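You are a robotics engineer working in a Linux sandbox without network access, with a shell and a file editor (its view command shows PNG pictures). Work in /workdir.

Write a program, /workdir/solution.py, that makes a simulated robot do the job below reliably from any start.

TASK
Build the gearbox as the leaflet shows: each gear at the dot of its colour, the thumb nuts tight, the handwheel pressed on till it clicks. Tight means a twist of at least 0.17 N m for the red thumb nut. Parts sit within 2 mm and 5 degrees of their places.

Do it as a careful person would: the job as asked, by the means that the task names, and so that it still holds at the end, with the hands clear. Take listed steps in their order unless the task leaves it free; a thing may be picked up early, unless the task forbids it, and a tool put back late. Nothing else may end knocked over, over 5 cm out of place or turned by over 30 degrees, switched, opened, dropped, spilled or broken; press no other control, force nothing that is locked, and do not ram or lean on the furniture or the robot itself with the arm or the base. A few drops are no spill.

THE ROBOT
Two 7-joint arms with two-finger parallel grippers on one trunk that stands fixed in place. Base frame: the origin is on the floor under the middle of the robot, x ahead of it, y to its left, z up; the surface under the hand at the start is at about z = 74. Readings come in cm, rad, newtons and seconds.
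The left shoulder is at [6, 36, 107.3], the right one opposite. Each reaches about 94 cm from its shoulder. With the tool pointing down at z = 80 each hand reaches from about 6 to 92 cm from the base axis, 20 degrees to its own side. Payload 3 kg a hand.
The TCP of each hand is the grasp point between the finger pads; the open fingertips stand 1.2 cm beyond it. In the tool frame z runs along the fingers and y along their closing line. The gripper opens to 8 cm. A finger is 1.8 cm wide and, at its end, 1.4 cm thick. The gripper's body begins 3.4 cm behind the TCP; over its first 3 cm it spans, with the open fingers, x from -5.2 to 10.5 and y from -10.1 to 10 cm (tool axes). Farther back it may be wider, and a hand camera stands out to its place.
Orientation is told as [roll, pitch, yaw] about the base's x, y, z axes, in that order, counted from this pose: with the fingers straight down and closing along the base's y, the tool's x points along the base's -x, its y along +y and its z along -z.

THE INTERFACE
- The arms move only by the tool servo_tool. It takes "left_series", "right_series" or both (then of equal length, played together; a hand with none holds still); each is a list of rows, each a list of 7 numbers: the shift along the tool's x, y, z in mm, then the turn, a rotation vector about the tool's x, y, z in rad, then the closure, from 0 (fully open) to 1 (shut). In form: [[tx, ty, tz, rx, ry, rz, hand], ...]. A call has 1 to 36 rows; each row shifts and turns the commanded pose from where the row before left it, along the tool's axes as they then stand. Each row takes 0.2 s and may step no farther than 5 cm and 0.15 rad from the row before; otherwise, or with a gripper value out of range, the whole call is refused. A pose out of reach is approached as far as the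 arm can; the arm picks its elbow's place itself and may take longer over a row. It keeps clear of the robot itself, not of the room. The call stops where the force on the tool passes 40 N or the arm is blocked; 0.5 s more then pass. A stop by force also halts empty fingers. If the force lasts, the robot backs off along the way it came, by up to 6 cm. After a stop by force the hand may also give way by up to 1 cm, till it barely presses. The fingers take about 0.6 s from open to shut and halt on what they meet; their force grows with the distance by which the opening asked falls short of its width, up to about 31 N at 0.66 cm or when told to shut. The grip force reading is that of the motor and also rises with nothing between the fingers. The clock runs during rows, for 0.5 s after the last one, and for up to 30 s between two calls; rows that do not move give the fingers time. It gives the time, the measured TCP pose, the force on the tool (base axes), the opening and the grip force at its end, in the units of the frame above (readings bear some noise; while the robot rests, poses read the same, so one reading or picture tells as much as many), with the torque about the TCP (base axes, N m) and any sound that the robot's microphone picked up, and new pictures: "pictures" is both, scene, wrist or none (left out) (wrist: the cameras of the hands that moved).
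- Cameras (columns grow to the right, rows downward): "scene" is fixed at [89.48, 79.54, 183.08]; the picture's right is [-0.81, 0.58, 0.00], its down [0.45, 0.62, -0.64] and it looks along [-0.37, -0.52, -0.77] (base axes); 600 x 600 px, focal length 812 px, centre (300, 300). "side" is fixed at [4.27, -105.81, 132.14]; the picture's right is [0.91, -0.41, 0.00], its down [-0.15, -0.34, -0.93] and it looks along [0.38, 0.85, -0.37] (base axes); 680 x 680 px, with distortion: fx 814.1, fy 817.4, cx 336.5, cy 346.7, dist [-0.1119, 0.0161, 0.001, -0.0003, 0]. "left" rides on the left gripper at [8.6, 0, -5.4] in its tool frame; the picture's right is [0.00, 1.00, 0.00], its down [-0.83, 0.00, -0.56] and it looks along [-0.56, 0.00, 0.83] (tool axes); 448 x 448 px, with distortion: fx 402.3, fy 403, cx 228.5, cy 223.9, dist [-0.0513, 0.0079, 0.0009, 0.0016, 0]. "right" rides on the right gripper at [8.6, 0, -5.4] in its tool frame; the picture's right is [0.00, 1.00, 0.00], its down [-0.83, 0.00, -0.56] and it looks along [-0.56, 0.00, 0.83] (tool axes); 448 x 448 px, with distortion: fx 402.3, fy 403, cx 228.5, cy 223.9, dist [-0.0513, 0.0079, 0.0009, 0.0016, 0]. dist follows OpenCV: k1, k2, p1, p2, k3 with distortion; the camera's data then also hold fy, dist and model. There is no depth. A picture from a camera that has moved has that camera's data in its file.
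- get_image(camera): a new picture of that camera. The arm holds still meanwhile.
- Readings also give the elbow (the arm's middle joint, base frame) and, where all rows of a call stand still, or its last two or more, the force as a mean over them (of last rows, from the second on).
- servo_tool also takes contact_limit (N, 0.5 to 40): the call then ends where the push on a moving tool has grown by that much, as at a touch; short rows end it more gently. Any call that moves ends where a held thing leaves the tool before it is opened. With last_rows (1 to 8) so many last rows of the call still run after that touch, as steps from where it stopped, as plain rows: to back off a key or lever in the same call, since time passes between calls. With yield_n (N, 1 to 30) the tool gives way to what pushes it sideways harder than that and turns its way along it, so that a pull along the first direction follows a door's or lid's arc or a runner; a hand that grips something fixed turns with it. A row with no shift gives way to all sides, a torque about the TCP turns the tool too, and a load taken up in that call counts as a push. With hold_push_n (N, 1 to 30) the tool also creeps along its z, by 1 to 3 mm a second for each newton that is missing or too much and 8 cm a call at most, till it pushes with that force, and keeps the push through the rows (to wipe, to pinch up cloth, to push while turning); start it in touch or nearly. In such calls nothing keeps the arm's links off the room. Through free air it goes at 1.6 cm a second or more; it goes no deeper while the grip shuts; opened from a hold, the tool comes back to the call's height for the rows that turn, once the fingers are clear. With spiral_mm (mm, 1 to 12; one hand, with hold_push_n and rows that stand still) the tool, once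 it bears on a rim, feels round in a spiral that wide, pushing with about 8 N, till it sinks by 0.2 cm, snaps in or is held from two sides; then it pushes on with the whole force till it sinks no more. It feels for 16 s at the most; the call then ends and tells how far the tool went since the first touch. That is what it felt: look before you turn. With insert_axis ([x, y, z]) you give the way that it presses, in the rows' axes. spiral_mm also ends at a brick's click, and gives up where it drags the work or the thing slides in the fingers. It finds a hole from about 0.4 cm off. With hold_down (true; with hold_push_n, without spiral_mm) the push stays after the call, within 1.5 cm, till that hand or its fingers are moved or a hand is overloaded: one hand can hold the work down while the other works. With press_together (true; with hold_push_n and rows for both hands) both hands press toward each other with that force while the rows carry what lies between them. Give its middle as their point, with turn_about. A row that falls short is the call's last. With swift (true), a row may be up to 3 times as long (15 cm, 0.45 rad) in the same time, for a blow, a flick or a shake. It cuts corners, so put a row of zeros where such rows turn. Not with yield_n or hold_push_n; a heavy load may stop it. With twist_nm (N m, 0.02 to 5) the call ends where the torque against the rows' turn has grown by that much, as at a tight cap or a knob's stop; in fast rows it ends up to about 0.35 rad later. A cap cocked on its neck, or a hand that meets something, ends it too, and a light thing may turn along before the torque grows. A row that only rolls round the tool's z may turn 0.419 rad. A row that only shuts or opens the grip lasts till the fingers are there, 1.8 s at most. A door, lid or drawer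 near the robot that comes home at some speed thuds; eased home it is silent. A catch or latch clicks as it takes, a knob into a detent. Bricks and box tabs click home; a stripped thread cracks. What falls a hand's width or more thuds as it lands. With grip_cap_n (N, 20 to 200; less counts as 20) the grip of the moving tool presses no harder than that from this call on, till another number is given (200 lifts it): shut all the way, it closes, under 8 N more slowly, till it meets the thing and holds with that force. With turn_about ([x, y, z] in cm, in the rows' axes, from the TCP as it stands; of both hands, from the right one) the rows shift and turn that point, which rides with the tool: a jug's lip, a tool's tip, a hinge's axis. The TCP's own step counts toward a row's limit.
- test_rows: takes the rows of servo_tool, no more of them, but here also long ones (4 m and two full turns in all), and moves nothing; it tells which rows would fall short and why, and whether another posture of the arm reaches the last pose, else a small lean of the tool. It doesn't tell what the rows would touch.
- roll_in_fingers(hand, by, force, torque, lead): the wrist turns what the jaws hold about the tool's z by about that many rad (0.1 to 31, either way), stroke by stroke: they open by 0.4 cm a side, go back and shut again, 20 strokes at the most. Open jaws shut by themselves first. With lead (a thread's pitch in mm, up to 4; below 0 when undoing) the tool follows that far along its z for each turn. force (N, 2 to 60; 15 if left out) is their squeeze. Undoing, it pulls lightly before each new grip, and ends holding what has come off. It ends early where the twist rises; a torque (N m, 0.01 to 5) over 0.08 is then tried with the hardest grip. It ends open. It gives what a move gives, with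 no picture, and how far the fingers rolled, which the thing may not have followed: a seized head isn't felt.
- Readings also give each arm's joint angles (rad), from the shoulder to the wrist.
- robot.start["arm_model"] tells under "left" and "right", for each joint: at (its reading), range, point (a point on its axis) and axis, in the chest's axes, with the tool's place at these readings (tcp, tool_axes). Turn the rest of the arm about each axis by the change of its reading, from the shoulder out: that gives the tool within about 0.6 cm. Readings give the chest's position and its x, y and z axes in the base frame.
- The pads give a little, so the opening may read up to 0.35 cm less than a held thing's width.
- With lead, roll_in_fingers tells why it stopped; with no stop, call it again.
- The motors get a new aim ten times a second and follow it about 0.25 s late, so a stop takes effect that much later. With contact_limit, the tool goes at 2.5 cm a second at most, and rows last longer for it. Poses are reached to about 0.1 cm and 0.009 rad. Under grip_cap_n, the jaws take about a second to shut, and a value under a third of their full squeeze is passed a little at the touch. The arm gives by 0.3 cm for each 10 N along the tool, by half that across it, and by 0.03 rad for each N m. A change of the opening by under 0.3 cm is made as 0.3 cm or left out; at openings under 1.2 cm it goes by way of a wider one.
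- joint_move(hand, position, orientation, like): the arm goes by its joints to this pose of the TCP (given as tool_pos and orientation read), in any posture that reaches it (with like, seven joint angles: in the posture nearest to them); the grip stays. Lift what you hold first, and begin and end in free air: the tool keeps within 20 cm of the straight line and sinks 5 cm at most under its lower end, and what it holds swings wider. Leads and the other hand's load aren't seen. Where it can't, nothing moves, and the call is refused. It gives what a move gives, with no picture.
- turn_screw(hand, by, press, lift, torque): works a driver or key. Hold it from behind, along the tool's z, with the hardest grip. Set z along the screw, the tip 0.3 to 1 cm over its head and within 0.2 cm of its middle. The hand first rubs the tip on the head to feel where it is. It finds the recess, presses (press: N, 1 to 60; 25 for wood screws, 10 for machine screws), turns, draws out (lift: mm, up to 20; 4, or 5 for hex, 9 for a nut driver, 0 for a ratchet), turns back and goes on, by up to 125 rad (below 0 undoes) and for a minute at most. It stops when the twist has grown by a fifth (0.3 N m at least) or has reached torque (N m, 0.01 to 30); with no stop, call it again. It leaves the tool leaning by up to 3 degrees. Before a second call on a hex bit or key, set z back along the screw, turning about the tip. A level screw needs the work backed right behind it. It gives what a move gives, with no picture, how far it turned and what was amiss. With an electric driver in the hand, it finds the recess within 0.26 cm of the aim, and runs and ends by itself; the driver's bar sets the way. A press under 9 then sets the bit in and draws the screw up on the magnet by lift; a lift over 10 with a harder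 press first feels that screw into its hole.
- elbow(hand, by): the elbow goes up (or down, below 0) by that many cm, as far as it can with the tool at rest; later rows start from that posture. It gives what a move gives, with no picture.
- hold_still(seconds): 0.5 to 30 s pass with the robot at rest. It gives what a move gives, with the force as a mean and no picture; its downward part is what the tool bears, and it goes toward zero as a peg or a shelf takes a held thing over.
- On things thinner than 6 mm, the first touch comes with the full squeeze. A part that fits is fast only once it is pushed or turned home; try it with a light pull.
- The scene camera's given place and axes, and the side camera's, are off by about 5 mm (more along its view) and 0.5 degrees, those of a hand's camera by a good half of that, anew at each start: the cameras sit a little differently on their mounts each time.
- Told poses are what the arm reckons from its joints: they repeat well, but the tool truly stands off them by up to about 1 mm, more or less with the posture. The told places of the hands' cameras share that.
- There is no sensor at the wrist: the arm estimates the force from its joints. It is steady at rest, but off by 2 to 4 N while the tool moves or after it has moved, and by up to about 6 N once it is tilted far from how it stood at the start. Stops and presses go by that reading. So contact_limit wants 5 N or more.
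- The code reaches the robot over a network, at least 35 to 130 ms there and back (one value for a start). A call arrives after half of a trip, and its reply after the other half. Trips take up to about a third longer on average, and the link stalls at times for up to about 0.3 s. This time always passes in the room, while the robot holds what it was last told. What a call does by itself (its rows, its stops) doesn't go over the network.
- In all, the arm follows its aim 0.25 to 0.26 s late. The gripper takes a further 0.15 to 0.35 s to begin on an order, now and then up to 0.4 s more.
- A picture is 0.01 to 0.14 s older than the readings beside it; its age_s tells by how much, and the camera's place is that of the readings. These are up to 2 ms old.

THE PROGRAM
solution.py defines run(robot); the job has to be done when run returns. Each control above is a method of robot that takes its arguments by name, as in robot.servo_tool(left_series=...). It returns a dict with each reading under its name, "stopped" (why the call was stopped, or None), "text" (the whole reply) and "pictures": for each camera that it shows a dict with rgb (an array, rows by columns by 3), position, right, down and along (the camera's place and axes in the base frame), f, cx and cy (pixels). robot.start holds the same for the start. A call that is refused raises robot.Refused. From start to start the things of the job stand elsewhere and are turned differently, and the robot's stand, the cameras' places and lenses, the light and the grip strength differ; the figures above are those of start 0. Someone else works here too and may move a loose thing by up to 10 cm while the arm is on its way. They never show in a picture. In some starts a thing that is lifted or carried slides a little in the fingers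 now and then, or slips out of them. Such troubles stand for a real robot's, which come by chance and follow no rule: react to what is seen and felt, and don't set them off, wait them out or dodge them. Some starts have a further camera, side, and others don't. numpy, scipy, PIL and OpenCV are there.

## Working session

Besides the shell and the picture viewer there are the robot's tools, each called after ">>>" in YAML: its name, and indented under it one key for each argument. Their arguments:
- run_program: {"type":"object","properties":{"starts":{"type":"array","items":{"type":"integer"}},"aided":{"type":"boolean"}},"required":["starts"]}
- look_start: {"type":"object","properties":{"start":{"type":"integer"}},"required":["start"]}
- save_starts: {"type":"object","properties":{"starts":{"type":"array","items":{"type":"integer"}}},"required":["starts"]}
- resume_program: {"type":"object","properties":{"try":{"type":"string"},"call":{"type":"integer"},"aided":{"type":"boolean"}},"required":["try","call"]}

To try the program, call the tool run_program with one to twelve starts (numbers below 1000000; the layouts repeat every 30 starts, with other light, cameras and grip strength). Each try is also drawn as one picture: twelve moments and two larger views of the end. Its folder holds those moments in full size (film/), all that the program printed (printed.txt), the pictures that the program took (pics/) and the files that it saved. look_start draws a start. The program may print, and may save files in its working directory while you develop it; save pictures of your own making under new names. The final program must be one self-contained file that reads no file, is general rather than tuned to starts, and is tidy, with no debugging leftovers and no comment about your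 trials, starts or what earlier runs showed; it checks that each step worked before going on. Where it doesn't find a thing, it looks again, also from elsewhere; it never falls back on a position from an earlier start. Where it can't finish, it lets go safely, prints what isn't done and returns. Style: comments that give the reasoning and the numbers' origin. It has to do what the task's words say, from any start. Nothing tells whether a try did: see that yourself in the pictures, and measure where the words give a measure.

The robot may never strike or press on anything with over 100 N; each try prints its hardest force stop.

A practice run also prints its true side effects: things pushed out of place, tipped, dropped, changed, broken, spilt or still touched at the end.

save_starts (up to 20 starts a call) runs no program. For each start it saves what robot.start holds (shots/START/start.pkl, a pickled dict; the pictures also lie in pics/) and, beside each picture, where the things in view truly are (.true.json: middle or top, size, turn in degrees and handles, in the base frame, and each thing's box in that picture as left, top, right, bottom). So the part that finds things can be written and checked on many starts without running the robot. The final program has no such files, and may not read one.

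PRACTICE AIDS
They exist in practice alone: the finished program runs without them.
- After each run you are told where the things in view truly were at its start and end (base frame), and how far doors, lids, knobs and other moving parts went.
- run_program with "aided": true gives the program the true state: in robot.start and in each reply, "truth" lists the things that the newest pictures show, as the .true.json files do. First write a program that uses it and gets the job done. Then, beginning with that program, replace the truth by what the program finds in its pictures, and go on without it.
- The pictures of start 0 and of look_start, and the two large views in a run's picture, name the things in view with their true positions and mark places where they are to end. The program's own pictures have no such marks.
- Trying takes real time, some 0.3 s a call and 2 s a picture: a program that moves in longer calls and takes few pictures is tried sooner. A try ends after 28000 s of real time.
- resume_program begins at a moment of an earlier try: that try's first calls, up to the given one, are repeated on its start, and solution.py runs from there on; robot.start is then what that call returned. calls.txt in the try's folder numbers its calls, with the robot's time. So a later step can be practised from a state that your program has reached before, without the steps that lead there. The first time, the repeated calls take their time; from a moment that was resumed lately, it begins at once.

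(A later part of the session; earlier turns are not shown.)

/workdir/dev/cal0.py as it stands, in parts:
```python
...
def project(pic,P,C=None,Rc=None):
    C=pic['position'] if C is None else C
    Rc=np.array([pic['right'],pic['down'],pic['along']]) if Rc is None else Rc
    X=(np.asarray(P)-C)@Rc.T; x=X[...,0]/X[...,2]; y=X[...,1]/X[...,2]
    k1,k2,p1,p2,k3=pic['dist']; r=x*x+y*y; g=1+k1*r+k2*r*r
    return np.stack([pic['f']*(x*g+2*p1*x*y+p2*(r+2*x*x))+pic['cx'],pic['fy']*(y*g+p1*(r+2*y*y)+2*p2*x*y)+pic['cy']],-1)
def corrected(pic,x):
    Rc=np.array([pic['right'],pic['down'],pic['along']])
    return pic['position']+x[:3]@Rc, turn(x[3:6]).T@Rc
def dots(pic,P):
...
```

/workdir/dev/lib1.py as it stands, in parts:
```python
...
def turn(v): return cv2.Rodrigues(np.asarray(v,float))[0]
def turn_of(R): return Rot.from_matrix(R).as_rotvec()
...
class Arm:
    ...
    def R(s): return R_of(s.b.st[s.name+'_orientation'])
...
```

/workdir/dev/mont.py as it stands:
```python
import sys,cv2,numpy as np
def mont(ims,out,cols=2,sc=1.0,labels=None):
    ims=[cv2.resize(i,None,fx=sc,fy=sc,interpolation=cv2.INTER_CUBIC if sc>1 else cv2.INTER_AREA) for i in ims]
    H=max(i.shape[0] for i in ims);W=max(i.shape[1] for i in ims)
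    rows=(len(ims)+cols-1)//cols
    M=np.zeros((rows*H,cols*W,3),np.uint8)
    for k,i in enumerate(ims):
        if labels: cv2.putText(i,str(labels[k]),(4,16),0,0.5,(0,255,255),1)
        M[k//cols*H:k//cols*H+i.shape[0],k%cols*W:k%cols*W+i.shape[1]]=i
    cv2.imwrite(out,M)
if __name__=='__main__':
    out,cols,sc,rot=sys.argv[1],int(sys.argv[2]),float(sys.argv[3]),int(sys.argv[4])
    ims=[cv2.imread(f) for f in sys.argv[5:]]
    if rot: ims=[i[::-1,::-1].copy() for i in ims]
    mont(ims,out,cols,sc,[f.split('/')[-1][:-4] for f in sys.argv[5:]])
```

>>> run_program:
  starts: [2,3,6,11,12,16,17,20,22,23,26,27]
  aided: true

```text
start 2: the program ran to its end; ended at 125 s after 100 calls; force stops 0; side effects: none; picture: runs/007_start2/film.png
truly, at the start (base frame, cm): gearbox base middle [48.5, -7.3, 77.3], turned 32.0 degrees; orange pinion middle [36.4, 25.5, 76.9], turned -131.0 degrees; yellow double gear middle [55.9, 24.9, 76.4], turned 1.0 degrees; blue output gear middle [57.4, 12.3, 76.4], turned 154.0 degrees; ball bearing middle [35.7, 18.0, 76.4], turned -99.0 degrees; ball bearing middle [34.9, 12.6, 76.4], turned -99.0 degrees; ball bearing middle [34.0, 7.3, 76.4], turned -99.0 degrees; ball bearing middle [30.4, 18.8, 76.4], turned -99.0 degrees; ball bearing middle [29.5, 13.5, 76.4], turned -99.0 degrees; ball bearing middle [28.7, 8.2, 76.4], turned -99.0 degrees; white spacer middle [51.9, -43.9, 75.6], turned 129.0 degrees; white spacer middle [56.5, -37.4, 75.6], turned -19.0 degrees; white spacer middle [39.6, -48.9, 75.6], turned 75.0 degrees; white spacer middle [41.3, -26.6, 77.0], turned -109.0 degrees; teal top plate middle [27.4, -6.7, 75.7], turned -93.0 degrees; red thumb nut middle [38.4, -18.6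, 74.7], turned 177.0 degrees
truly, at the end (base frame, cm): gearbox base middle [48.5, -7.3, 77.3], turned 32.0 degrees; orange pinion middle [36.4, 25.5, 76.9], turned -131.0 degrees; yellow double gear middle [55.9, 24.9, 76.4], turned 1.0 degrees; blue output gear middle [57.4, 12.3, 76.4], turned 154.0 degrees; ball bearing middle [35.7, 18.0, 76.4], turned -99.0 degrees; ball bearing middle [34.9, 12.6, 76.4], turned -99.0 degrees; ball bearing middle [34.0, 7.3, 76.4], turned -99.0 degrees; ball bearing middle [30.4, 18.8, 76.4], turned -99.0 degrees; ball bearing middle [29.5, 13.5, 76.4], turned -99.0 degrees; ball bearing middle [28.7, 8.2, 76.4], turned -99.0 degrees; white spacer middle [51.9, -43.9, 75.6], turned 129.0 degrees; white spacer middle [56.5, -37.4, 75.6], turned -19.0 degrees; white spacer middle [39.6, -48.9, 75.6], turned 75.0 degrees; white spacer middle [41.3, -26.6, 77.0], turned -109.0 degrees; teal top plate middle [27.4, -6.7, 75.7], turned -93.0 degrees; red thumb nut middle [38.4, -18.6, 74.7], turned 177.0 degrees
no ik left [34. 29. 88.] [ 0.26994334 -0.37439806  0.          3.10948376  0.19836929  0.33198875
 -0.85907947]
no ik left [33. 24. 88.] [ 0.39620952 -0.37446479  0.          3.10956574 -0.19797456  0.33194442
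  0.85898091]
no ik right [20. -9. 92.] [ 1.11345913 -0.53790608  0.          3.06958252 -0.14119515  0.54140944
  0.90330846]
no ik right [ 27. -15.  92.] [ 0.76576185 -0.53795512  0.          3.06959584  0.14158245  0.54145609
 -0.90352983]

start 3: the program ran to its end; ended at 128 s after 104 calls; force stops 0; side effects: none; picture: runs/007_start3/film.png
truly, at the start (base frame, cm): gearbox base middle [55.0, -1.0, 77.3], turned -90.0 degrees; orange pinion middle [38.7, 41.6, 76.9], turned 146.0 degrees; yellow double gear middle [67.8, 28.9, 76.4], turned -114.0 degrees; blue output gear middle [62.4, 16.3, 76.3], turned -106.0 degrees; ball bearing middle [43.8, 30.3, 76.4], turned -74.0 degrees; ball bearing middle [45.4, 25.1, 76.4], turned -74.0 degrees; ball bearing middle [46.9, 19.9, 76.4], turned -74.0 degrees; ball bearing middle [38.7, 28.7, 76.4], turned -74.0 degrees; ball bearing middle [40.2, 23.6, 76.4], turned -74.0 degrees; ball bearing middle [41.7, 18.4, 76.4], turned -74.0 degrees; white spacer middle [66.7, -38.1, 75.6], turned -44.0 degrees; white spacer middle [65.9, -33.0, 75.6], turned 28.0 degrees; white spacer middle [58.9, -14.7, 75.6], turned -21.0 degrees; white spacer middle [41.8, -19.7, 75.6], turned -64.0 degrees; teal top plate middle [41.3, 0.3, 75.6], turned -83.0 degrees; red thumb nut middle [48.1, -24.3, 74.7], turned -35.0 degrees
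truly, at the end (base frame, cm): gearbox base middle [55.0, -1.0, 77.3], turned -90.0 degrees; orange pinion middle [38.7, 41.6, 76.9], turned 146.0 degrees; yellow double gear middle [67.8, 28.9, 76.4], turned -114.0 degrees; blue output gear middle [62.4, 16.3, 76.3], turned -106.0 degrees; ball bearing middle [43.8, 30.3, 76.4], turned -74.0 degrees; ball bearing middle [45.4, 25.1, 76.4], turned -74.0 degrees; ball bearing middle [46.9, 19.9, 76.4], turned -74.0 degrees; ball bearing middle [38.7, 28.7, 76.4], turned -74.0 degrees; ball bearing middle [40.2, 23.6, 76.4], turned -74.0 degrees; ball bearing middle [41.7, 18.4, 76.4], turned -74.0 degrees; white spacer middle [66.7, -38.1, 75.6], turned -44.0 degrees; white spacer middle [65.9, -33.0, 75.6], turned 28.0 degrees; white spacer middle [58.9, -14.7, 75.6], turned -21.0 degrees; white spacer middle [41.8, -19.7, 75.6], turned -64.0 degrees; teal top plate middle [41.3, 0.3, 75.6], turned -83.0 degrees; red thumb nut middle [48.1, -24.3, 74.7], turned -35.0 degrees
no ik left [35. 43. 88.] [-0.22980044 -0.33858391  0.          3.07846151  0.20049119  0.32721314
 -0.85890967]
no ik left [36. 39. 88.] [-0.10895619 -0.33893993  0.          3.07878683 -0.20010918  0.3272201
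  0.85837238]

start 6: the program ran to its end; ended at 139 s after 108 calls; force stops 0; side effects: none; picture: runs/007_start6/film.png
truly, at the start (base frame, cm): gearbox base middle [57.8, 11.8, 77.3], turned -93.0 degrees; orange pinion middle [45.0, 49.3, 76.9], turned 9.0 degrees; yellow double gear middle [72.4, 43.7, 76.4], turned 155.0 degrees; blue output gear middle [73.3, 12.1, 76.4], turned 176.0 degrees; ball bearing middle [47.2, 38.0, 76.4], turned -97.0 degrees; ball bearing middle [46.5, 32.7, 76.4], turned -97.0 degrees; ball bearing middle [45.9, 27.3, 76.4], turned -97.0 degrees; ball bearing middle [41.8, 38.7, 76.4], turned -97.0 degrees; ball bearing middle [41.2, 33.3, 76.4], turned -97.0 degrees; ball bearing middle [40.5, 28.0, 76.4], turned -97.0 degrees; white spacer middle [72.8, -21.2, 75.6], turned 52.0 degrees; white spacer middle [47.5, -20.6, 75.6], turned 140.0 degrees; white spacer middle [67.6, -16.4, 75.6], turned 162.0 degrees; white spacer middle [57.4, -8.2, 77.0], turned -99.0 degrees; teal top plate middle [42.7, 3.8, 75.7], turned -89.0 degrees; red thumb nut middle [51.4, -9.1, 75.1], turned -93.0 degrees
truly, at the end (base frame, cm): gearbox base middle [57.8, 11.8, 77.3], turned -93.0 degrees; orange pinion middle [45.0, 49.3, 76.9], turned 9.0 degrees; yellow double gear middle [72.4, 43.7, 76.4], turned 155.0 degrees; blue output gear middle [73.3, 12.1, 76.4], turned 176.0 degrees; ball bearing middle [47.2, 38.0, 76.4], turned -97.0 degrees; ball bearing middle [46.5, 32.7, 76.4], turned -97.0 degrees; ball bearing middle [45.9, 27.3, 76.4], turned -97.0 degrees; ball bearing middle [41.8, 38.7, 76.4], turned -97.0 degrees; ball bearing middle [41.2, 33.3, 76.4], turned -97.0 degrees; ball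 bearing middle [40.5, 28.0, 76.4], turned -97.0 degrees; white spacer middle [72.8, -21.2, 75.6], turned 52.0 degrees; white spacer middle [47.5, -20.6, 75.6], turned 140.0 degrees; white spacer middle [67.6, -16.4, 75.6], turned 162.0 degrees; white spacer middle [57.4, -8.2, 77.0], turned -99.0 degrees; teal top plate middle [42.7, 3.8, 75.7], turned -89.0 degrees; red thumb nut middle [51.4, -9.1, 75.1], turned -93.0 degrees

start 11: the program ran to its end; ended at 117 s after 100 calls; force stops 0; side effects: none; picture: runs/007_start11/film.png
truly, at the start (base frame, cm): gearbox base middle [48.5, -3.5, 77.3], turned -99.0 degrees; orange pinion middle [67.4, 20.9, 76.9], turned -34.0 degrees; yellow double gear middle [62.9, 30.3, 76.4], turned 89.0 degrees; blue output gear middle [62.8, 5.8, 76.4], turned -114.0 degrees; ball bearing middle [35.8, 25.2, 76.4], turned -68.0 degrees; ball bearing middle [37.8, 20.2, 76.4], turned -68.0 degrees; ball bearing middle [39.8, 15.1, 76.4], turned -68.0 degrees; ball bearing middle [30.8, 23.2, 76.4], turned -68.0 degrees; ball bearing middle [32.8, 18.2, 76.4], turned -68.0 degrees; ball bearing middle [34.8, 13.1, 76.4], turned -68.0 degrees; white spacer middle [62.3, -27.5, 75.6], turned -176.0 degrees; white spacer middle [38.9, -14.0, 75.6], turned -33.0 degrees; white spacer middle [57.6, -39.8, 75.6], turned -128.0 degrees; white spacer middle [28.6, -25.4, 75.6], turned 178.0 degrees; teal top plate middle [32.7, -9.7, 75.7], turned -91.0 degrees; red thumb nut middle [44.6, -22.6, 75.0], turned -75.0 degrees
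truly, at the end (base frame, cm): gearbox base middle [48.5, -3.5, 77.3], turned -99.0 degrees; orange pinion middle [67.4, 20.9, 76.9], turned -34.0 degrees; yellow double gear middle [62.9, 30.3, 76.4], turned 89.0 degrees; blue output gear middle [62.8, 5.8, 76.4], turned -114.0 degrees; ball bearing middle [35.8, 25.2, 76.4], turned -68.0 degrees; ball bearing middle [37.8, 20.2, 76.4], turned -68.0 degrees; ball bearing middle [39.8, 15.1, 76.4], turned -68.0 degrees; ball bearing middle [30.8, 23.2, 76.4], turned -68.0 degrees; ball bearing middle [32.8, 18.2, 76.4], turned -68.0 degrees; ball bearing middle [34.8, 13.1, 76.4], turned -68.0 degrees; white spacer middle [62.3, -27.5, 75.6], turned -176.0 degrees; white spacer middle [38.9, -14.0, 75.6], turned -33.0 degrees; white spacer middle [57.6, -39.8, 75.6], turned -128.0 degrees; white spacer middle [28.6, -25.4, 75.6], turned 178.0 degrees; teal top plate middle [32.7, -9.7, 75.7], turned -91.0 degrees; red thumb nut middle [44.6, -22.6, 75.0], turned -75.0 degrees
no ik right [ 25. -25.  86.] [ 0.53011336 -0.6368351   0.          3.33655316 -0.18550741  0.36889575
  0.87309491]
no ik right [ 27. -29.  86.] [ 0.3469038  -0.63671298  0.          3.33646909  0.18508476  0.36886897
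 -0.87279766]
no ik right [ 25. -11.  92.] [ 0.94354626 -0.48750228  0.          3.0340266  -0.14411587  0.52595702
  0.89875869]
no ik right [ 31. -18.  92.] [ 0.61221835 -0.48743209  0.          3.03395315  0.14388155  0.52596285
 -0.89850512]

start 12: the program ran to its end; ended at 126 s after 106 calls; force stops 0; side effects: none; picture: runs/007_start12/film.png
truly, at the start (base frame, cm): gearbox base middle [73.2, -9.5, 77.3], turned -88.0 degrees; orange pinion middle [51.1, 34.8, 76.9], turned -40.0 degrees; yellow double gear middle [83.8, 32.0, 76.4], turned 24.0 degrees; blue output gear middle [77.5, 19.3, 76.4], turned -48.0 degrees; ball bearing middle [59.3, 19.9, 76.4], turned -111.0 degrees; ball bearing middle [57.3, 14.9, 76.4], turned -111.0 degrees; ball bearing middle [55.4, 9.8, 76.4], turned -111.0 degrees; ball bearing middle [54.2, 21.9, 76.4], turned -111.0 degrees; ball bearing middle [52.3, 16.8, 76.4], turned -111.0 degrees; ball bearing middle [50.3, 11.8, 76.4], turned -111.0 degrees; white spacer middle [77.4, -36.8, 75.6], turned -74.0 degrees; white spacer middle [44.0, -23.9, 75.6], turned -157.0 degrees; white spacer middle [44.2, -11.1, 75.6], turned -124.0 degrees; white spacer middle [53.5, -17.9, 77.0], turned 92.0 degrees; teal top plate middle [56.4, -3.3, 75.5], turned -38.0 degrees; red thumb nut middle [62.8, -17.7, 74.7], turned -11.0 degrees
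truly, at the end (base frame, cm): gearbox base middle [73.2, -9.5, 77.3], turned -88.0 degrees; orange pinion middle [51.1, 34.8, 76.9], turned -40.0 degrees; yellow double gear middle [83.8, 32.0, 76.4], turned 24.0 degrees; blue output gear middle [77.5, 19.3, 76.4], turned -48.0 degrees; ball bearing middle [59.3, 19.9, 76.4], turned -111.0 degrees; ball bearing middle [57.3, 14.9, 76.4], turned -111.0 degrees; ball bearing middle [55.4, 9.8, 76.4], turned -111.0 degrees; ball bearing middle [54.2, 21.9, 76.4], turned -111.0 degrees; ball bearing middle [52.3, 16.8, 76.4], turned -111.0 degrees; ball bearing middle [50.3, 11.8, 76.4], turned -111.0 degrees; white spacer middle [77.4, -36.8, 75.6], turned -74.0 degrees; white spacer middle [44.0, -23.9, 75.6], turned -157.0 degrees; white spacer middle [44.2, -11.1, 75.6], turned -124.0 degrees; white spacer middle [53.5, -17.9, 77.0], turned 92.0 degrees; teal top plate middle [56.4, -3.3, 75.5], turned -38.0 degrees; red thumb nut middle [62.8, -17.7, 74.7], turned -11.0 degrees
no ik left [ 74. -10.  89.] None

start 16: the program ran to its end; ended at 132 s after 108 calls; force stops 0; side effects: none; picture: runs/007_start16/film.png
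truly, at the start (base frame, cm): gearbox base middle [58.5, 9.4, 77.3], turned -23.0 degrees; orange pinion middle [47.6, 53.8, 76.9], turned 79.0 degrees; yellow double gear middle [66.1, 35.3, 76.4], turned -4.0 degrees; blue output gear middle [56.2, 24.5, 77.1], turned -88.0 degrees; ball bearing middle [46.6, 34.3, 76.4], turned -123.0 degrees; ball bearing middle [43.6, 29.8, 76.4], turned -123.0 degrees; ball bearing middle [40.6, 25.3, 76.4], turned -123.0 degrees; ball bearing middle [42.1, 37.2, 76.4], turned -123.0 degrees; ball bearing middle [39.1, 32.7, 76.4], turned -123.0 degrees; ball bearing middle [36.1, 28.2, 76.4], turned -123.0 degrees; white spacer middle [65.8, -10.6, 75.6], turned -20.0 degrees; white spacer middle [42.3, -4.6, 75.6], turned 161.0 degrees; white spacer middle [33.6, -11.0, 75.6], turned -16.0 degrees; white spacer middle [44.2, -22.9, 75.6], turned -156.0 degrees; teal top plate middle [38.6, 8.1, 75.7], turned -81.0 degrees; red thumb nut middle [52.8, -4.9, 74.7], turned 176.0 degrees
truly, at the end (base frame, cm): gearbox base middle [58.5, 9.4, 77.3], turned -23.0 degrees; orange pinion middle [47.6, 53.8, 76.9], turned 79.0 degrees; yellow double gear middle [66.1, 35.3, 76.4], turned -4.0 degrees; blue output gear middle [56.2, 24.5, 77.1], turned -88.0 degrees; ball bearing middle [46.6, 34.3, 76.4], turned -123.0 degrees; ball bearing middle [43.6, 29.8, 76.4], turned -123.0 degrees; ball bearing middle [40.6, 25.3, 76.4], turned -123.0 degrees; ball bearing middle [42.1, 37.2, 76.4], turned -123.0 degrees; ball bearing middle [39.1, 32.7, 76.4], turned -123.0 degrees; ball bearing middle [36.1, 28.2, 76.4], turned -123.0 degrees; white spacer middle [65.8, -10.6, 75.6], turned -20.0 degrees; white spacer middle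 [42.3, -4.6, 75.6], turned 161.0 degrees; white spacer middle [33.6, -11.0, 75.6], turned -16.0 degrees; white spacer middle [44.2, -22.9, 75.6], turned -156.0 degrees; teal top plate middle [38.6, 8.1, 75.7], turned -81.0 degrees; red thumb nut middle [52.8, -4.9, 74.7], turned 176.0 degrees

start 17: the program ran to its end; ended at 127 s after 104 calls; force stops 0; side effects: none; picture: runs/007_start17/film.png
truly, at the start (base frame, cm): gearbox base middle [48.8, 3.6, 77.3], turned 82.0 degrees; orange pinion middle [31.3, 18.7, 76.9], turned -123.0 degrees; yellow double gear middle [67.3, 33.8, 76.4], turned -36.0 degrees; blue output gear middle [49.4, 24.7, 77.1], turned -89.0 degrees; ball bearing middle [40.8, 39.3, 76.4], turned -88.0 degrees; ball bearing middle [40.9, 33.9, 76.4], turned -88.0 degrees; ball bearing middle [41.1, 28.5, 76.4], turned -88.0 degrees; ball bearing middle [35.4, 39.1, 76.4], turned -88.0 degrees; ball bearing middle [35.5, 33.7, 76.4], turned -88.0 degrees; ball bearing middle [35.7, 28.3, 76.4], turned -88.0 degrees; white spacer middle [61.4, -14.8, 75.6], turned 84.0 degrees; white spacer middle [61.2, -22.5, 75.6], turned 159.0 degrees; white spacer middle [42.6, -30.2, 75.6], turned 104.0 degrees; white spacer middle [62.7, -9.4, 75.6], turned -24.0 degrees; teal top plate middle [33.6, -0.6, 75.7], turned -94.0 degrees; red thumb nut middle [52.3, -12.1, 75.1], turned -14.0 degrees
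truly, at the end (base frame, cm): gearbox base middle [48.8, 3.6, 77.3], turned 82.0 degrees; orange pinion middle [31.3, 18.7, 76.9], turned -123.0 degrees; yellow double gear middle [67.3, 33.8, 76.4], turned -36.0 degrees; blue output gear middle [49.4, 24.7, 77.1], turned -89.0 degrees; ball bearing middle [40.8, 39.3, 76.4], turned -88.0 degrees; ball bearing middle [40.9, 33.9, 76.4], turned -88.0 degrees; ball bearing middle [41.1, 28.5, 76.4], turned -88.0 degrees; ball bearing middle [35.4, 39.1, 76.4], turned -88.0 degrees; ball bearing middle [35.5, 33.7, 76.4], turned -88.0 degrees; ball bearing middle [35.7, 28.3, 76.4], turned -88.0 degrees; white spacer middle [61.4, -14.8, 75.6], turned 84.0 degrees; white spacer middle [61.2, -22.5, 75.6], turned 159.0 degrees; white spacer middle [42.6, -30.2, 75.6], turned 104.0 degrees; white spacer middle [62.7, -9.4, 75.6], turned -24.0 degrees; teal top plate middle [33.6, -0.6, 75.7], turned -94.0 degrees; red thumb nut middle [52.3, -12.1, 75.1], turned -14.0 degrees
no ik left [30. 22. 88.] [ 0.53087763 -0.43433817  0.          3.15667009  0.19220306  0.34492222
 -0.85849509]
no ik left [28. 19. 88.] [ 0.66887909 -0.43433624  0.          3.1566665  -0.1921971   0.34492378
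  0.8583428 ]

start 20: the program ran to its end; ended at 135 s after 108 calls; force stops 0; side effects: none; picture: runs/007_start20/film.png
truly, at the start (base frame, cm): gearbox base middle [53.0, 5.5, 77.3], turned -89.0 degrees; orange pinion middle [66.0, 4.4, 76.9], turned 55.0 degrees; yellow double gear middle [57.0, 36.0, 77.1], turned -90.0 degrees; blue output gear middle [72.2, 24.8, 76.4], turned -110.0 degrees; ball bearing middle [47.5, 37.8, 76.4], turned -100.0 degrees; ball bearing middle [46.6, 32.5, 76.4], turned -100.0 degrees; ball bearing middle [45.7, 27.2, 76.4], turned -100.0 degrees; ball bearing middle [42.2, 38.8, 76.4], turned -100.0 degrees; ball bearing middle [41.3, 33.4, 76.4], turned -100.0 degrees; ball bearing middle [40.3, 28.1, 76.4], turned -100.0 degrees; white spacer middle [63.4, -0.6, 75.6], turned 55.0 degrees; white spacer middle [62.6, -22.5, 77.0], turned 70.0 degrees; white spacer middle [52.3, -37.2, 75.6], turned -107.0 degrees; white spacer middle [39.0, -21.6, 75.6], turned -97.0 degrees; teal top plate middle [36.8, 7.5, 75.7], turned -90.0 degrees; red thumb nut middle [52.4, -6.4, 75.1], turned -143.0 degrees
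truly, at the end (base frame, cm): gearbox base middle [53.0, 5.5, 77.3], turned -89.0 degrees; orange pinion middle [66.0, 4.4, 76.9], turned 55.0 degrees; yellow double gear middle [57.0, 36.0, 77.1], turned -90.0 degrees; blue output gear middle [72.2, 24.8, 76.4], turned -110.0 degrees; ball bearing middle [47.5, 37.8, 76.4], turned -100.0 degrees; ball bearing middle [46.6, 32.5, 76.4], turned -100.0 degrees; ball bearing middle [45.7, 27.2, 76.4], turned -100.0 degrees; ball bearing middle [42.2, 38.8, 76.4], turned -100.0 degrees; ball bearing middle [41.3, 33.4, 76.4], turned -100.0 degrees; ball bearing middle [40.3, 28.1, 76.4], turned -100.0 degrees; white spacer middle [63.4, -0.6, 75.6], turned 55.0 degrees; white spacer middle [62.6, -22.5, 77.0], turned 70.0 degrees; white spacer middle [52.3, -37.2, 75.6], turned -107.0 degrees; white spacer middle [39.0, -21.6, 75.6], turned -97.0 degrees; teal top plate middle [36.8, 7.5, 75.7], turned -90.0 degrees; red thumb nut middle [52.4, -6.4, 75.1], turned -143.0 degrees

start 22: the program ran to its end; ended at 128 s after 108 calls; force stops 0; side effects: none; picture: runs/007_start22/film.png
truly, at the start (base frame, cm): gearbox base middle [56.9, 12.4, 77.3], turned -90.0 degrees; orange pinion middle [41.4, 46.2, 76.9], turned 92.0 degrees; yellow double gear middle [71.8, 37.1, 76.0], turned 44.0 degrees; blue output gear middle [74.2, 22.5, 76.4], turned 23.0 degrees; ball bearing middle [50.5, 40.7, 76.4], turned -91.0 degrees; ball bearing middle [50.4, 35.3, 76.4], turned -91.0 degrees; ball bearing middle [50.3, 29.9, 76.4], turned -91.0 degrees; ball bearing middle [45.1, 40.9, 76.4], turned -91.0 degrees; ball bearing middle [45.0, 35.5, 76.4], turned -91.0 degrees; ball bearing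 middle [44.9, 30.1, 76.4], turned -91.0 degrees; white spacer middle [78.1, -14.8, 77.0], turned -1.0 degrees; white spacer middle [67.5, 12.2, 75.6], turned -86.0 degrees; white spacer middle [70.3, -32.4, 75.6], turned -92.0 degrees; white spacer middle [57.8, -35.4, 75.6], turned 110.0 degrees; teal top plate middle [40.1, 13.6, 75.4], turned 92.0 degrees; red thumb nut middle [50.7, -7.3, 74.7], turned 1.0 degrees
truly, at the end (base frame, cm): gearbox base middle [56.9, 12.4, 77.3], turned -90.0 degrees; orange pinion middle [41.4, 46.2, 76.9], turned 92.0 degrees; yellow double gear middle [71.8, 37.1, 76.0], turned 44.0 degrees; blue output gear middle [74.2, 22.5, 76.4], turned 23.0 degrees; ball bearing middle [50.5, 40.7, 76.4], turned -91.0 degrees; ball bearing middle [50.4, 35.3, 76.4], turned -91.0 degrees; ball bearing middle [50.3, 29.9, 76.4], turned -91.0 degrees; ball bearing middle [45.1, 40.9, 76.4], turned -91.0 degrees; ball bearing middle [45.0, 35.5, 76.4], turned -91.0 degrees; ball bearing middle [44.9, 30.1, 76.4], turned -91.0 degrees; white spacer middle [78.1, -14.8, 77.0], turned -1.0 degrees; white spacer middle [67.5, 12.2, 75.6], turned -86.0 degrees; white spacer middle [70.3, -32.4, 75.6], turned -92.0 degrees; white spacer middle [57.8, -35.4, 75.6], turned 110.0 degrees; teal top plate middle [40.1, 13.6, 75.4], turned 92.0 degrees; red thumb nut middle [50.7, -7.3, 74.7], turned 1.0 degrees

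start 23: the program ran to its end; ended at 132 s after 108 calls; force stops 0; side effects: none; picture: runs/007_start23/film.png
truly, at the start (base frame, cm): gearbox base middle [52.3, 13.5, 77.3], turned -94.0 degrees; orange pinion middle [54.6, 56.6, 76.9], turned 125.0 degrees; yellow double gear middle [68.3, 42.3, 76.4], turned 172.0 degrees; blue output gear middle [61.7, 33.5, 76.4], turned -30.0 degrees; ball bearing middle [42.0, 45.6, 76.4], turned -104.0 degrees; ball bearing middle [40.6, 40.4, 76.4], turned -104.0 degrees; ball bearing middle [39.3, 35.2, 76.4], turned -104.0 degrees; ball bearing middle [36.7, 47.0, 76.4], turned -104.0 degrees; ball bearing middle [35.4, 41.7, 76.4], turned -104.0 degrees; ball bearing middle [34.0, 36.5, 76.4], turned -104.0 degrees; white spacer middle [38.0, -12.6, 75.6], turned -30.0 degrees; white spacer middle [32.8, -12.7, 75.6], turned -157.0 degrees; white spacer middle [61.1, -8.6, 75.6], turned 120.0 degrees; white spacer middle [39.7, 12.8, 75.6], turned -41.0 degrees; teal top plate middle [30.6, 17.6, 75.7], turned -89.0 degrees; red thumb nut middle [39.3, 2.2, 74.7], turned -84.0 degrees
truly, at the end (base frame, cm): gearbox base middle [52.3, 13.5, 77.3], turned -94.0 degrees; orange pinion middle [54.6, 56.6, 76.9], turned 125.0 degrees; yellow double gear middle [68.3, 42.3, 76.4], turned 172.0 degrees; blue output gear middle [61.7, 33.5, 76.4], turned -30.0 degrees; ball bearing middle [42.0, 45.6, 76.4], turned -104.0 degrees; ball bearing middle [40.6, 40.4, 76.4], turned -104.0 degrees; ball bearing middle [39.3, 35.2, 76.4], turned -104.0 degrees; ball bearing middle [36.7, 47.0, 76.4], turned -104.0 degrees; ball bearing middle [35.4, 41.7, 76.4], turned -104.0 degrees;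 ball bearing middle [34.0, 36.5, 76.4], turned -104.0 degrees; white spacer middle [38.0, -12.6, 75.6], turned -30.0 degrees; white spacer middle [32.8, -12.7, 75.6], turned -157.0 degrees; white spacer middle [61.1, -8.6, 75.6], turned 120.0 degrees; white spacer middle [39.7, 12.8, 75.6], turned -41.0 degrees; teal top plate middle [30.6, 17.6, 75.7], turned -89.0 degrees; red thumb nut middle [39.3, 2.2, 74.7], turned -84.0 degrees

start 26: the program ran to its end; ended at 122 s after 100 calls; force stops 0; side effects: none; picture: runs/007_start26/film.png
truly, at the start (base frame, cm): gearbox base middle [58.1, 7.3, 77.3], turned -96.0 degrees; orange pinion middle [65.2, 23.9, 76.9], turned 6.0 degrees; yellow double gear middle [76.5, 31.5, 76.4], turned 123.0 degrees; blue output gear middle [66.9, 37.0, 76.4], turned -55.0 degrees; ball bearing middle [49.7, 35.0, 76.4], turned -99.0 degrees; ball bearing middle [48.9, 29.6, 76.4], turned -99.0 degrees; ball bearing middle [48.1, 24.3, 76.4], turned -99.0 degrees; ball bearing middle [44.4, 35.8, 76.4], turned -99.0 degrees; ball bearing middle [43.6, 30.4, 76.4], turned -99.0 degrees; ball bearing middle [42.8, 25.1, 76.4], turned -99.0 degrees; white spacer middle [39.1, -24.9, 75.6], turned -36.0 degrees; white spacer middle [38.3, -13.0, 75.6], turned -77.0 degrees; white spacer middle [63.9, -16.3, 75.6], turned -149.0 degrees; white spacer middle [33.1, -15.6, 75.6], turned -33.0 degrees; teal top plate middle [37.5, 10.2, 75.7], turned -91.0 degrees; red thumb nut middle [52.8, -9.4, 76.1], turned -90.0 degrees
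truly, at the end (base frame, cm): gearbox base middle [58.1, 7.3, 77.3], turned -96.0 degrees; orange pinion middle [65.2, 23.9, 76.9], turned 6.0 degrees; yellow double gear middle [76.5, 31.5, 76.4], turned 123.0 degrees; blue output gear middle [66.9, 37.0, 76.4], turned -55.0 degrees; ball bearing middle [49.7, 35.0, 76.4], turned -99.0 degrees; ball bearing middle [48.9, 29.6, 76.4], turned -99.0 degrees; ball bearing middle [48.1, 24.3, 76.4], turned -99.0 degrees; ball bearing middle [44.4, 35.8, 76.4], turned -99.0 degrees; ball bearing middle [43.6, 30.4, 76.4], turned -99.0 degrees; ball bearing middle [42.8, 25.1, 76.4], turned -99.0 degrees; white spacer middle [39.1, -24.9, 75.6], turned -36.0 degrees; white spacer middle [38.3, -13.0, 75.6], turned -77.0 degrees; white spacer middle [63.9, -16.3, 75.6], turned -149.0 degrees; white spacer middle [33.1, -15.6, 75.6], turned -33.0 degrees; teal top plate middle [37.5, 10.2, 75.7], turned -91.0 degrees; red thumb nut middle [52.8, -9.4, 76.1], turned -90.0 degrees
no ik right [ 36. -24.  86.] [ 0.3671653  -0.21973428  0.          3.02370283 -0.24309662  0.26318533
  0.88745527]
no ik right [ 37. -28.  86.] [ 0.27904995 -0.21993491  0.          3.02389952  0.24288411  0.26320097
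 -0.88712129]
no ik right [ 29. -16.  86.] [ 0.69011917 -0.24918594  0.          3.05405991 -0.24420289  0.2624
  0.88974732]
no ik right [ 32. -19.  86.] [ 0.59966388 -0.2493966   0.          3.05425769  0.24398378  0.2624242
 -0.88940089]

start 27: the program ran to its end; ended at 122 s after 104 calls; force stops 0; side effects: none; picture: runs/007_start27/film.png
truly, at the start (base frame, cm): gearbox base middle [56.0, -3.1, 77.3], turned -101.0 degrees; orange pinion middle [40.8, 36.9, 75.4], turned -81.0 degrees; yellow double gear middle [61.9, 36.3, 76.4], turned 56.0 degrees; blue output gear middle [58.0, 23.4, 76.3], turned -147.0 degrees; ball bearing middle [41.3, 32.4, 76.4], turned -81.0 degrees; ball bearing middle [42.1, 27.0, 76.4], turned -81.0 degrees; ball bearing middle [43.0, 21.7, 76.4], turned -81.0 degrees; ball bearing middle [35.9, 31.5, 76.4], turned -81.0 degrees; ball bearing middle [36.8, 26.2, 76.4], turned -81.0 degrees; ball bearing middle [37.7, 20.9, 76.4], turned -81.0 degrees; white spacer middle [49.0, -36.0, 75.6], turned -121.0 degrees; white spacer middle [67.4, 1.8, 75.6], turned -121.0 degrees; white spacer middle [66.0, -6.5, 75.6], turned 27.0 degrees; white spacer middle [65.7, -17.6, 75.6], turned -14.0 degrees; teal top plate middle [41.9, 4.9, 75.7], turned -95.0 degrees; red thumb nut middle [45.0, -17.7, 74.7], turned -76.0 degrees
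truly, at the end (base frame, cm): gearbox base middle [56.0, -3.1, 77.3], turned -101.0 degrees; orange pinion middle [40.8, 36.9, 75.4], turned -81.0 degrees; yellow double gear middle [61.9, 36.3, 76.4], turned 56.0 degrees; blue output gear middle [58.0, 23.4, 76.3], turned -147.0 degrees; ball bearing middle [41.3, 32.4, 76.4], turned -81.0 degrees; ball bearing middle [42.1, 27.0, 76.4], turned -81.0 degrees; ball bearing middle [43.0, 21.7, 76.4], turned -81.0 degrees; ball bearing middle [35.9, 31.5, 76.4], turned -81.0 degrees; ball bearing middle [36.8, 26.2, 76.4], turned -81.0 degrees; ball bearing middle [37.7, 20.9, 76.4], turned -81.0 degrees; white spacer middle [49.0, -36.0, 75.6], turned -121.0 degrees; white spacer middle [67.4, 1.8, 75.6], turned -121.0 degrees; white spacer middle [66.0, -6.5, 75.6], turned 27.0 degrees; white spacer middle [65.7, -17.6, 75.6], turned -14.0 degrees; teal top plate middle [41.9, 4.9, 75.7], turned -95.0 degrees; red thumb nut middle [45.0, -17.7, 74.7], turned -76.0 degrees
no ik left [38. 39. 86.] [-0.06739106 -0.21291955  0.          3.02599953  0.25098229  0.25436029
 -0.89333279]
no ik left [38. 35. 86.] [ 0.01603525 -0.21295466  0.          3.02603706 -0.25057181  0.25435563
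  0.89276951]
```

```bash
cd /workdir; ls runs; du -sh runs; df -h . | tail -1
```

```text
003_start0
004_start0
005_start0
006_start0
007_start11
007_start12
007_start16
007_start17
007_start2
007_start20
007_start22
007_start23
007_start26
007_start27
007_start3
007_start6
727M	runs
/dev/vda        252G  2.3G   79G   3% /
```

```bash
cd /workdir
cat > dev/t.py <<'EOF'
import sys; sys.path.insert(0,'dev')
from cal0 import *
np.set_printoptions(suppress=True,linewidth=200)
log=pickle.load(open('runs/006_start0/log.pkl','rb'))
N=np.array([[0,1,0],[-0.8274,0,-0.5616],[-0.5616,0,0.8274]])
P0=np.array([[66.35,9.65,76.0],[66.35,5.8,76.0],[66.35,1.95,76.0]])
for h in ('right','left'):
  V=[v for v in log if v['tag']=='cal' and v['hand']==h]
  D=[dots(v['pic'],P0) for v in V]
  for mode in ('told','tp_cr','tp_tr','tp_avg','tp_cr+intr','avgpos'):
    W=[]
    for v in V:
        pic=dict(v['pic']); Rc=np.array([pic['right'],pic['down'],pic['along']]); R=Rc.T@N; p=v['p']
        if mode=='tp_tr': R=v['R']
        if mode=='tp_avg': R=R@turn(0.5*turn_of(R.T@v['R']))
        if mode!='told':
            pic['right'],pic['down'],pic['along']=N@R.T
            pic['position']=p+R@[8.6,0,-5.4]
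        if mode=='avgpos': pic['position']=0.7*pic['position']+0.3*v['pic']['position']
        W.append(pic)
    def res(x):
        r=[]
        for pic,d in zip(W,D):
            pic=dict(pic)
            if 'intr' in mode: pic['f']+=x[15]; pic['fy']+=x[15]; pic['cx']+=x[16]; pic['cy']+=x[17]; pic['dist']=pic['dist']+[x[18],0,0,0,0]
            r.append(project(pic,x[6:15].reshape(3,3),*corrected(pic,x))-d)
        return np.nan_to_num(np.array(r)).ravel()
    s=least_squares(res,np.r_[np.zeros(6),P0.ravel(),np.zeros(4)],loss='soft_l1',f_scale=0.5)
    P=s.x[6:15].reshape(3,3)
    print(h,mode,'rms',res(s.x).std().round(3),s.x[:3].round(3),np.degrees(s.x[3:6]).round(2),P[1].round(3),(P[0]-P[2]).round(3),s.x[15:].round(3))
EOF
python3 dev/t.py
```

```text
right told rms 0.547 [-0.062 -0.177 -0.34 ] [-0.08  0.56 -0.24] [66.382  5.774 76.   ] [-0.036  7.719  0.002] [0. 0. 0. 0.]
right tp_cr rms 0.28 [-0.003 -0.263 -0.319] [-0.13  0.42 -0.28] [66.344  5.843 75.918] [-0.031  7.729 -0.007] [0. 0. 0. 0.]
right tp_tr rms 0.249 [ 0.042 -0.258 -0.297] [-0.15  0.33 -0.23] [66.343  5.846 75.933] [-0.022  7.721 -0.011] [0. 0. 0. 0.]
right tp_avg rms 0.248 [ 0.02  -0.262 -0.306] [-0.14  0.38 -0.26] [66.344  5.845 75.923] [-0.027  7.725 -0.009] [0. 0. 0. 0.]
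right tp_cr+intr rms 0.271 [-0.012 -0.265 -0.172] [ 0.31  0.24 -0.27] [66.346  5.843 75.931] [-0.031  7.732 -0.013] [-2.249 -1.425 -3.214 -0.003]
right avgpos rms 0.335 [-0.02  -0.243 -0.321] [-0.12  0.46 -0.27] [66.355  5.822 75.939] [-0.033  7.726 -0.005] [0. 0. 0. 0.]
left told rms 0.47 [ 0.078  0.012 -0.329] [-0.17  0.35  0.41] [66.26   5.849 75.716] [-0.026  7.725  0.   ] [0. 0. 0. 0.]
left tp_cr rms 0.287 [ 0.057  0.051 -0.355] [-0.13  0.42  0.4 ] [66.314  5.839 75.851] [-0.029  7.713  0.003] [0. 0. 0. 0.]
left tp_tr rms 0.287 [ 0.067  0.043 -0.357] [-0.18  0.39  0.39] [66.313  5.846 75.844] [-0.032  7.716  0.005] [0. 0. 0. 0.]
left tp_avg rms 0.266 [ 0.062  0.048 -0.355] [-0.15  0.4   0.4 ] [66.313  5.842 75.848] [-0.031  7.714  0.004] [0. 0. 0. 0.]
left tp_cr+intr rms 0.285 [ 0.059  0.056 -0.371] [-0.12  0.55  0.4 ] [66.313  5.838 75.856] [-0.03   7.711  0.006] [-0.176  0.976 -0.047  0.013]
left avgpos rms 0.321 [ 0.064  0.037 -0.343] [-0.15  0.4   0.4 ] [66.298  5.842 75.811] [-0.028  7.716  0.002] [0. 0. 0. 0.]
```

```bash
cd /workdir
cat > dev/t.py <<'EOF'
import sys; sys.path.insert(0,'dev')
from cal0 import *
from mont import mont
log=pickle.load(open('runs/006_start0/log.pkl','rb')); l5=pickle.load(open('runs/005_start0/log.pkl','rb'))
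ims=[]
def crop(v,c,r):
    uv=project(v['pic'],np.array(c)); d=np.linalg.norm(v['pic']['position']-c); W=r*403/d
    M=np.array([[-150/W,0,150+uv[0]*150/W],[0,-150/W,150+uv[1]*150/W]])
    return cv2.warpAffine(v['pic']['rgb'][:,:,::-1],M,(300,300),flags=cv2.INTER_CUBIC)
for t,c in (('yellow',[60.8,43.7,76.4]),('blue',[64.6,28.2,76.4]),('pinion',[46.1,47.1,76.9])):
    ims+=[crop(v,c,3.6) for v in log if v['tag']==t]
ims+=[crop(v,[59.8,-2.2,79],2.5) for v in log if v['tag']=='stud'][:3]
ims+=[crop(v,[62.8,5.8,76],2) for v in log if v['tag']=='pocket'][:2]
ims+=[crop(v,[44.5,12.9,75.6],2.5) for v in log if v['tag']=='plate'][:2]
ims+=[crop(v,[51,-5,75],3.5) for v in l5 if v['tag']=='wheel'][1:3]
ims+=[crop(v,[46.8,-28.2,75.6],2.5) for v in l5 if v['tag']=='spacer'][:2]
ims+=[crop(v,[49,-32,74.8],2.5) for v in l5 if v['tag']=='nut'][:3]
mont(ims,'v/a.png',5)
EOF
python3 dev/t.py
```

```text
(no output)
```

View /workdir/v/a.png

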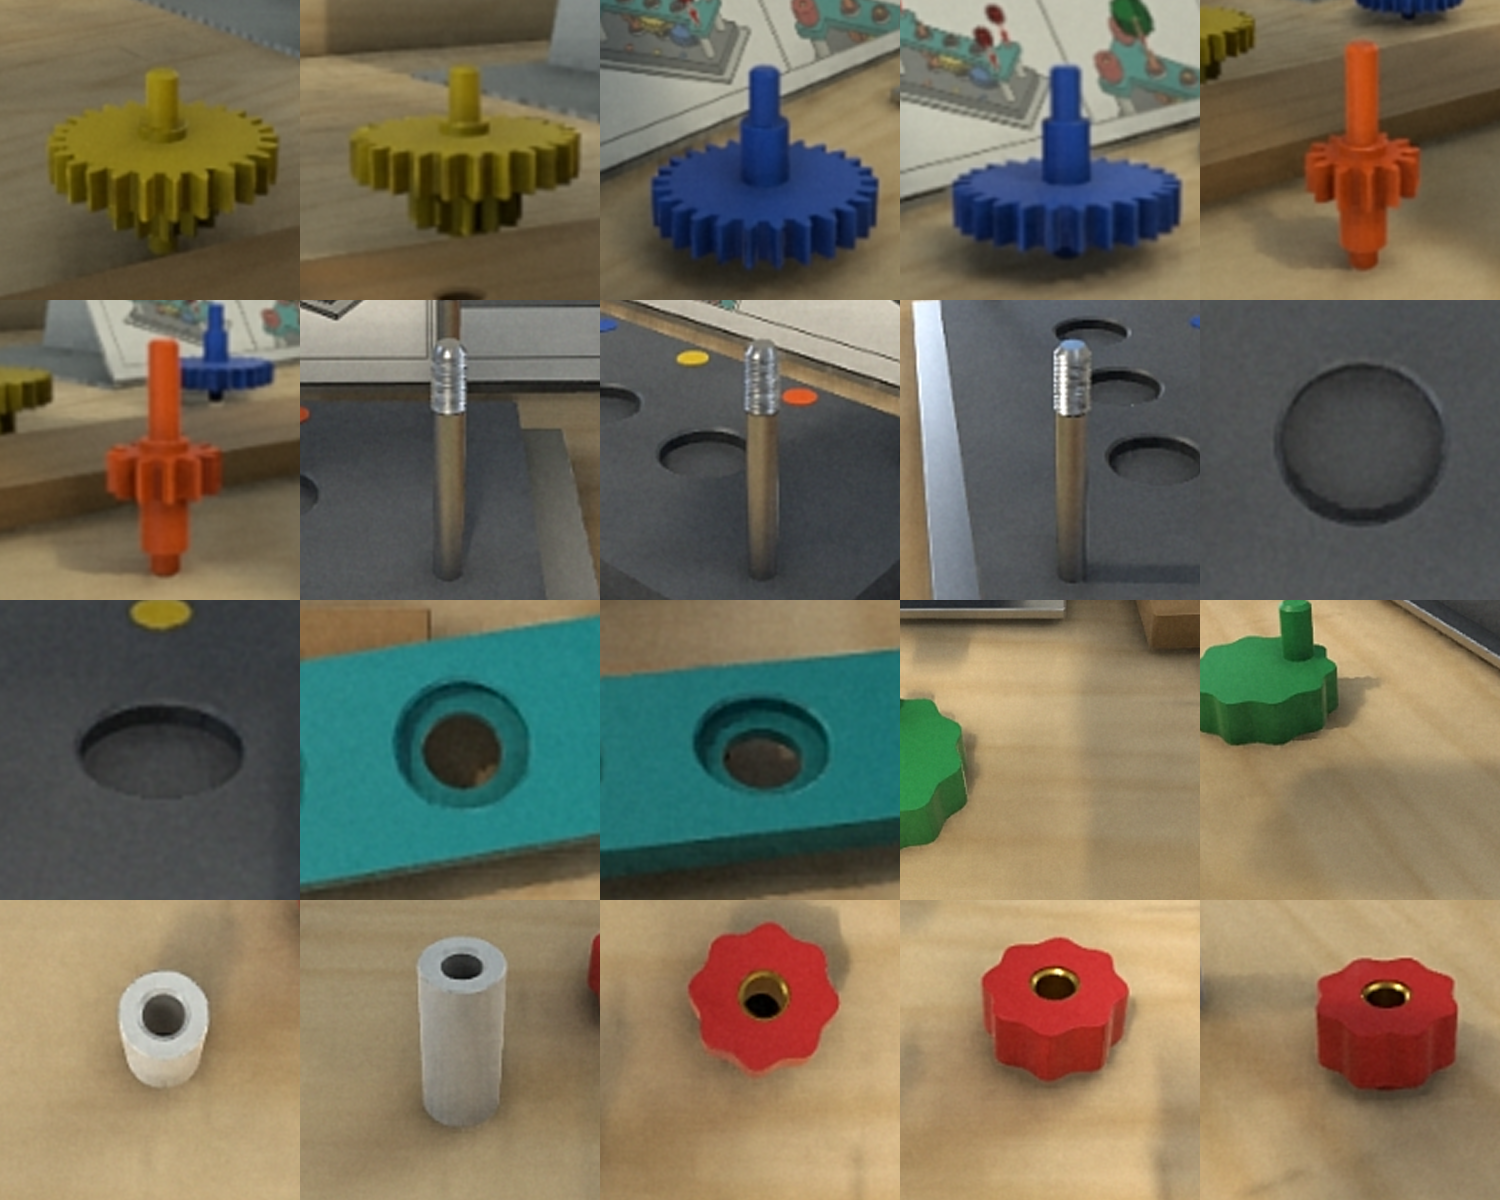

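```bash
cd /workdir; mkdir -p src; cat > src/00_head.py <<'EOF'
"""Builds the rewinder gearbox in the order of its leaflet.

Bearings into the base; blue, yellow and orange gear; spacers; top plate; bearings into
the plate; thumb nuts; handwheel. Everything is found with the two hand cameras, by
fitting the parts' outlines to the pictures. Each part is looked at before the grasp, in
the fingers, and again where it was put.

Lengths are in cm, angles in rad and forces in N, all in the base frame. A pose is a
4 x 4 matrix. The parts' sizes were measured in calibrated close-up pictures.
"""
from functools import cached_property
from itertools import combinations, product

import cv2
import numpy as np
from scipy.optimize import least_squares
from scipy.spatial.transform import Rotation

# ---------------------------------------------------------------- geometry

EX, EY, UP = np.eye(3)
DOWN = np.diag([-1.0, 1.0, -1.0])  # the tool's axes at orientation [0, 0, 0]
BENCH_Z = 74.0  # as told for the surface; the base's dots correct it for each arm
rad = np.radians
norm = np.linalg.norm


def turn(vector):
    return cv2.Rodrigues(np.asarray(vector, float))[0]


def turn_of(matrix):
    return Rotation.from_matrix(matrix).as_rotvec()


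def swing(a, b):
    """The smallest turn, as a vector, that takes the direction a into b."""
    axis = np.cross(a, b)
    if norm(axis) < 1e-9:
        return np.zeros(3) if a @ b > 0 else np.pi * unit(np.cross(a, [0.6, 0.8, 0.1]))
    return unit(axis) * np.arctan2(norm(axis), a @ b)


def unit(v):
    return v / np.maximum(norm(v, axis=-1, keepdims=True), 1e-12)


def wrap(angle, period=2 * np.pi):
    return (angle + period / 2) % period - period / 2


def heading(v):
    return np.arctan2(v[1], v[0])


def pose(place=(0, 0, 0), axes=None):
    T = np.eye(4)
    T[:3, 3] = place
    if axes is not None:
        T[:3, :3] = axes
    return T


def upright(place, yaw=0.0):
    return pose(place, turn(UP * yaw))


def inverse(T):
    return pose(-T[:3, :3].T @ T[:3, 3], T[:3, :3].T)


def apply(T, points):
    return np.asarray(points, float) @ T[:3, :3].T + T[:3, 3]


def raised(T, height):
    return pose(UP * height) @ T


def lean_of(T):
    """Angle between a pose's z axis and the vertical."""
    return np.arccos(np.clip(T[2, 2], -1, 1))


def circle(radius, count=40, centre=(0, 0)):
    a = np.arange(count) * 2 * np.pi / count
    return np.c_[np.cos(a), np.sin(a)] * radius + centre

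EOF
cat > dev/meas.py <<'EOF'
import sys,pickle; sys.path.insert(0,'dev')
exec(open('src/00_head.py').read())
from mont import mont
from cal0 import dots,project
N=np.array([[0,1,0],[-0.8274,0,-0.5616],[-0.5616,0,0.8274]])
CAL={'right':([0.042,-0.258,-0.297],[-0.15,0.33,-0.23]),'left':([0.067,0.043,-0.357],[-0.18,0.39,0.39])}
def fix(v):
    t,r=CAL[v['hand']]; Rc=N@v['R'].T; pic=dict(v['pic'])
    pic['position']=v['p']+v['R']@[8.6,0,-5.4]+np.array(t)@Rc
    pic['right'],pic['down'],pic['along']=turn(rad(r)).T@Rc
    return pic
L6=pickle.load(open('runs/006_start0/log.pkl','rb')); L5=pickle.load(open('runs/005_start0/log.pkl','rb'))
def views(tag,L=L6): return [fix(v) for v in L if v['tag']==tag]
def plane(pic,o,a,b,ra,rb,s=80,grid=0.5,gain=1.2):
    A,B=np.meshgrid(np.arange(ra[0],ra[1],1/s),np.arange(rb[1],rb[0],-1/s))
    uv=project(pic,np.array(o)+A[...,None]*a+B[...,None]*b).astype(np.float32)
    im=cv2.remap(pic['rgb'][:,:,::-1],uv[...,0],uv[...,1],cv2.INTER_CUBIC); im=np.clip(im*gain,0,255).astype(np.uint8)
    if grid:
        for x in np.arange(np.ceil(ra[0]/grid)*grid,ra[1],grid):
            for y in np.arange(np.ceil(rb[0]/grid)*grid,rb[1],grid):
                u,v=int(round((x-ra[0])*s)),int(round((rb[1]-y)*s)); whole=abs(x-round(x))+abs(y-round(y))<1e-6
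                cv2.drawMarker(im,(u,v),(255,255,0) if whole else (0,0,0),cv2.MARKER_CROSS,7 if whole else 3)
                if whole and abs(x-np.ceil(ra[0]))<1e-6: cv2.putText(im,'%g'%y,(2,v-3),0,0.4,(255,255,255))
                if whole and abs(y-np.ceil(rb[0]))<1e-6: cv2.putText(im,'%g'%x,(u+2,im.shape[0]-4),0,0.4,(255,255,255))
    return im
def side(pic,c,ra,rb,**k):
    d=unit((np.array(c)-pic['position'])*[1,1,0]); return plane(pic,c,np.cross(d,UP),UP,ra,rb,**k)
EOF
cat > dev/t.py <<'EOF'
exec(open('dev/meas.py').read())
ims=[]
for t,c,i in (('yellow',[60.8,43.7,73.95],0),('blue',[64.6,28.2,73.95],1),('pinion',[46.1,47.1,73.95],1)):
    ims.append(side(views(t)[i],c,(-3,3),(-0.3,6.1)))
ims.append(side(views('yellow')[1],[60.8,43.7,73.95],(-3,3),(-0.3,6.1)))
ims.append(side(views('stud')[1],[60.0,-2.2,74.0],(-3,3),(1,7.2)))
ims.append(side(views('nut',L5)[2],[49.0,-32,74.0],(-3,3),(-1.3,5.1)))
mont(ims,'v/a.png',3)
ims=[plane(v,[62.8,5.8,75.93],EY*-1,EX,(-11.5,11.5),(-6,6),s=60,grid=1,gain=1.5) for v in views('cal',L5)[8:9]]
ims+=[plane(v,[62.8,5.8,80.55],EY*-1,EX,(-11.5,11.5),(-4.5,4.5),s=60,grid=1,gain=1.5) for v in views('cal',L5)[8:9]]
mont(ims,'v/b.png',1)
EOF
python3 dev/t.py
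```

```text
(no output)
```

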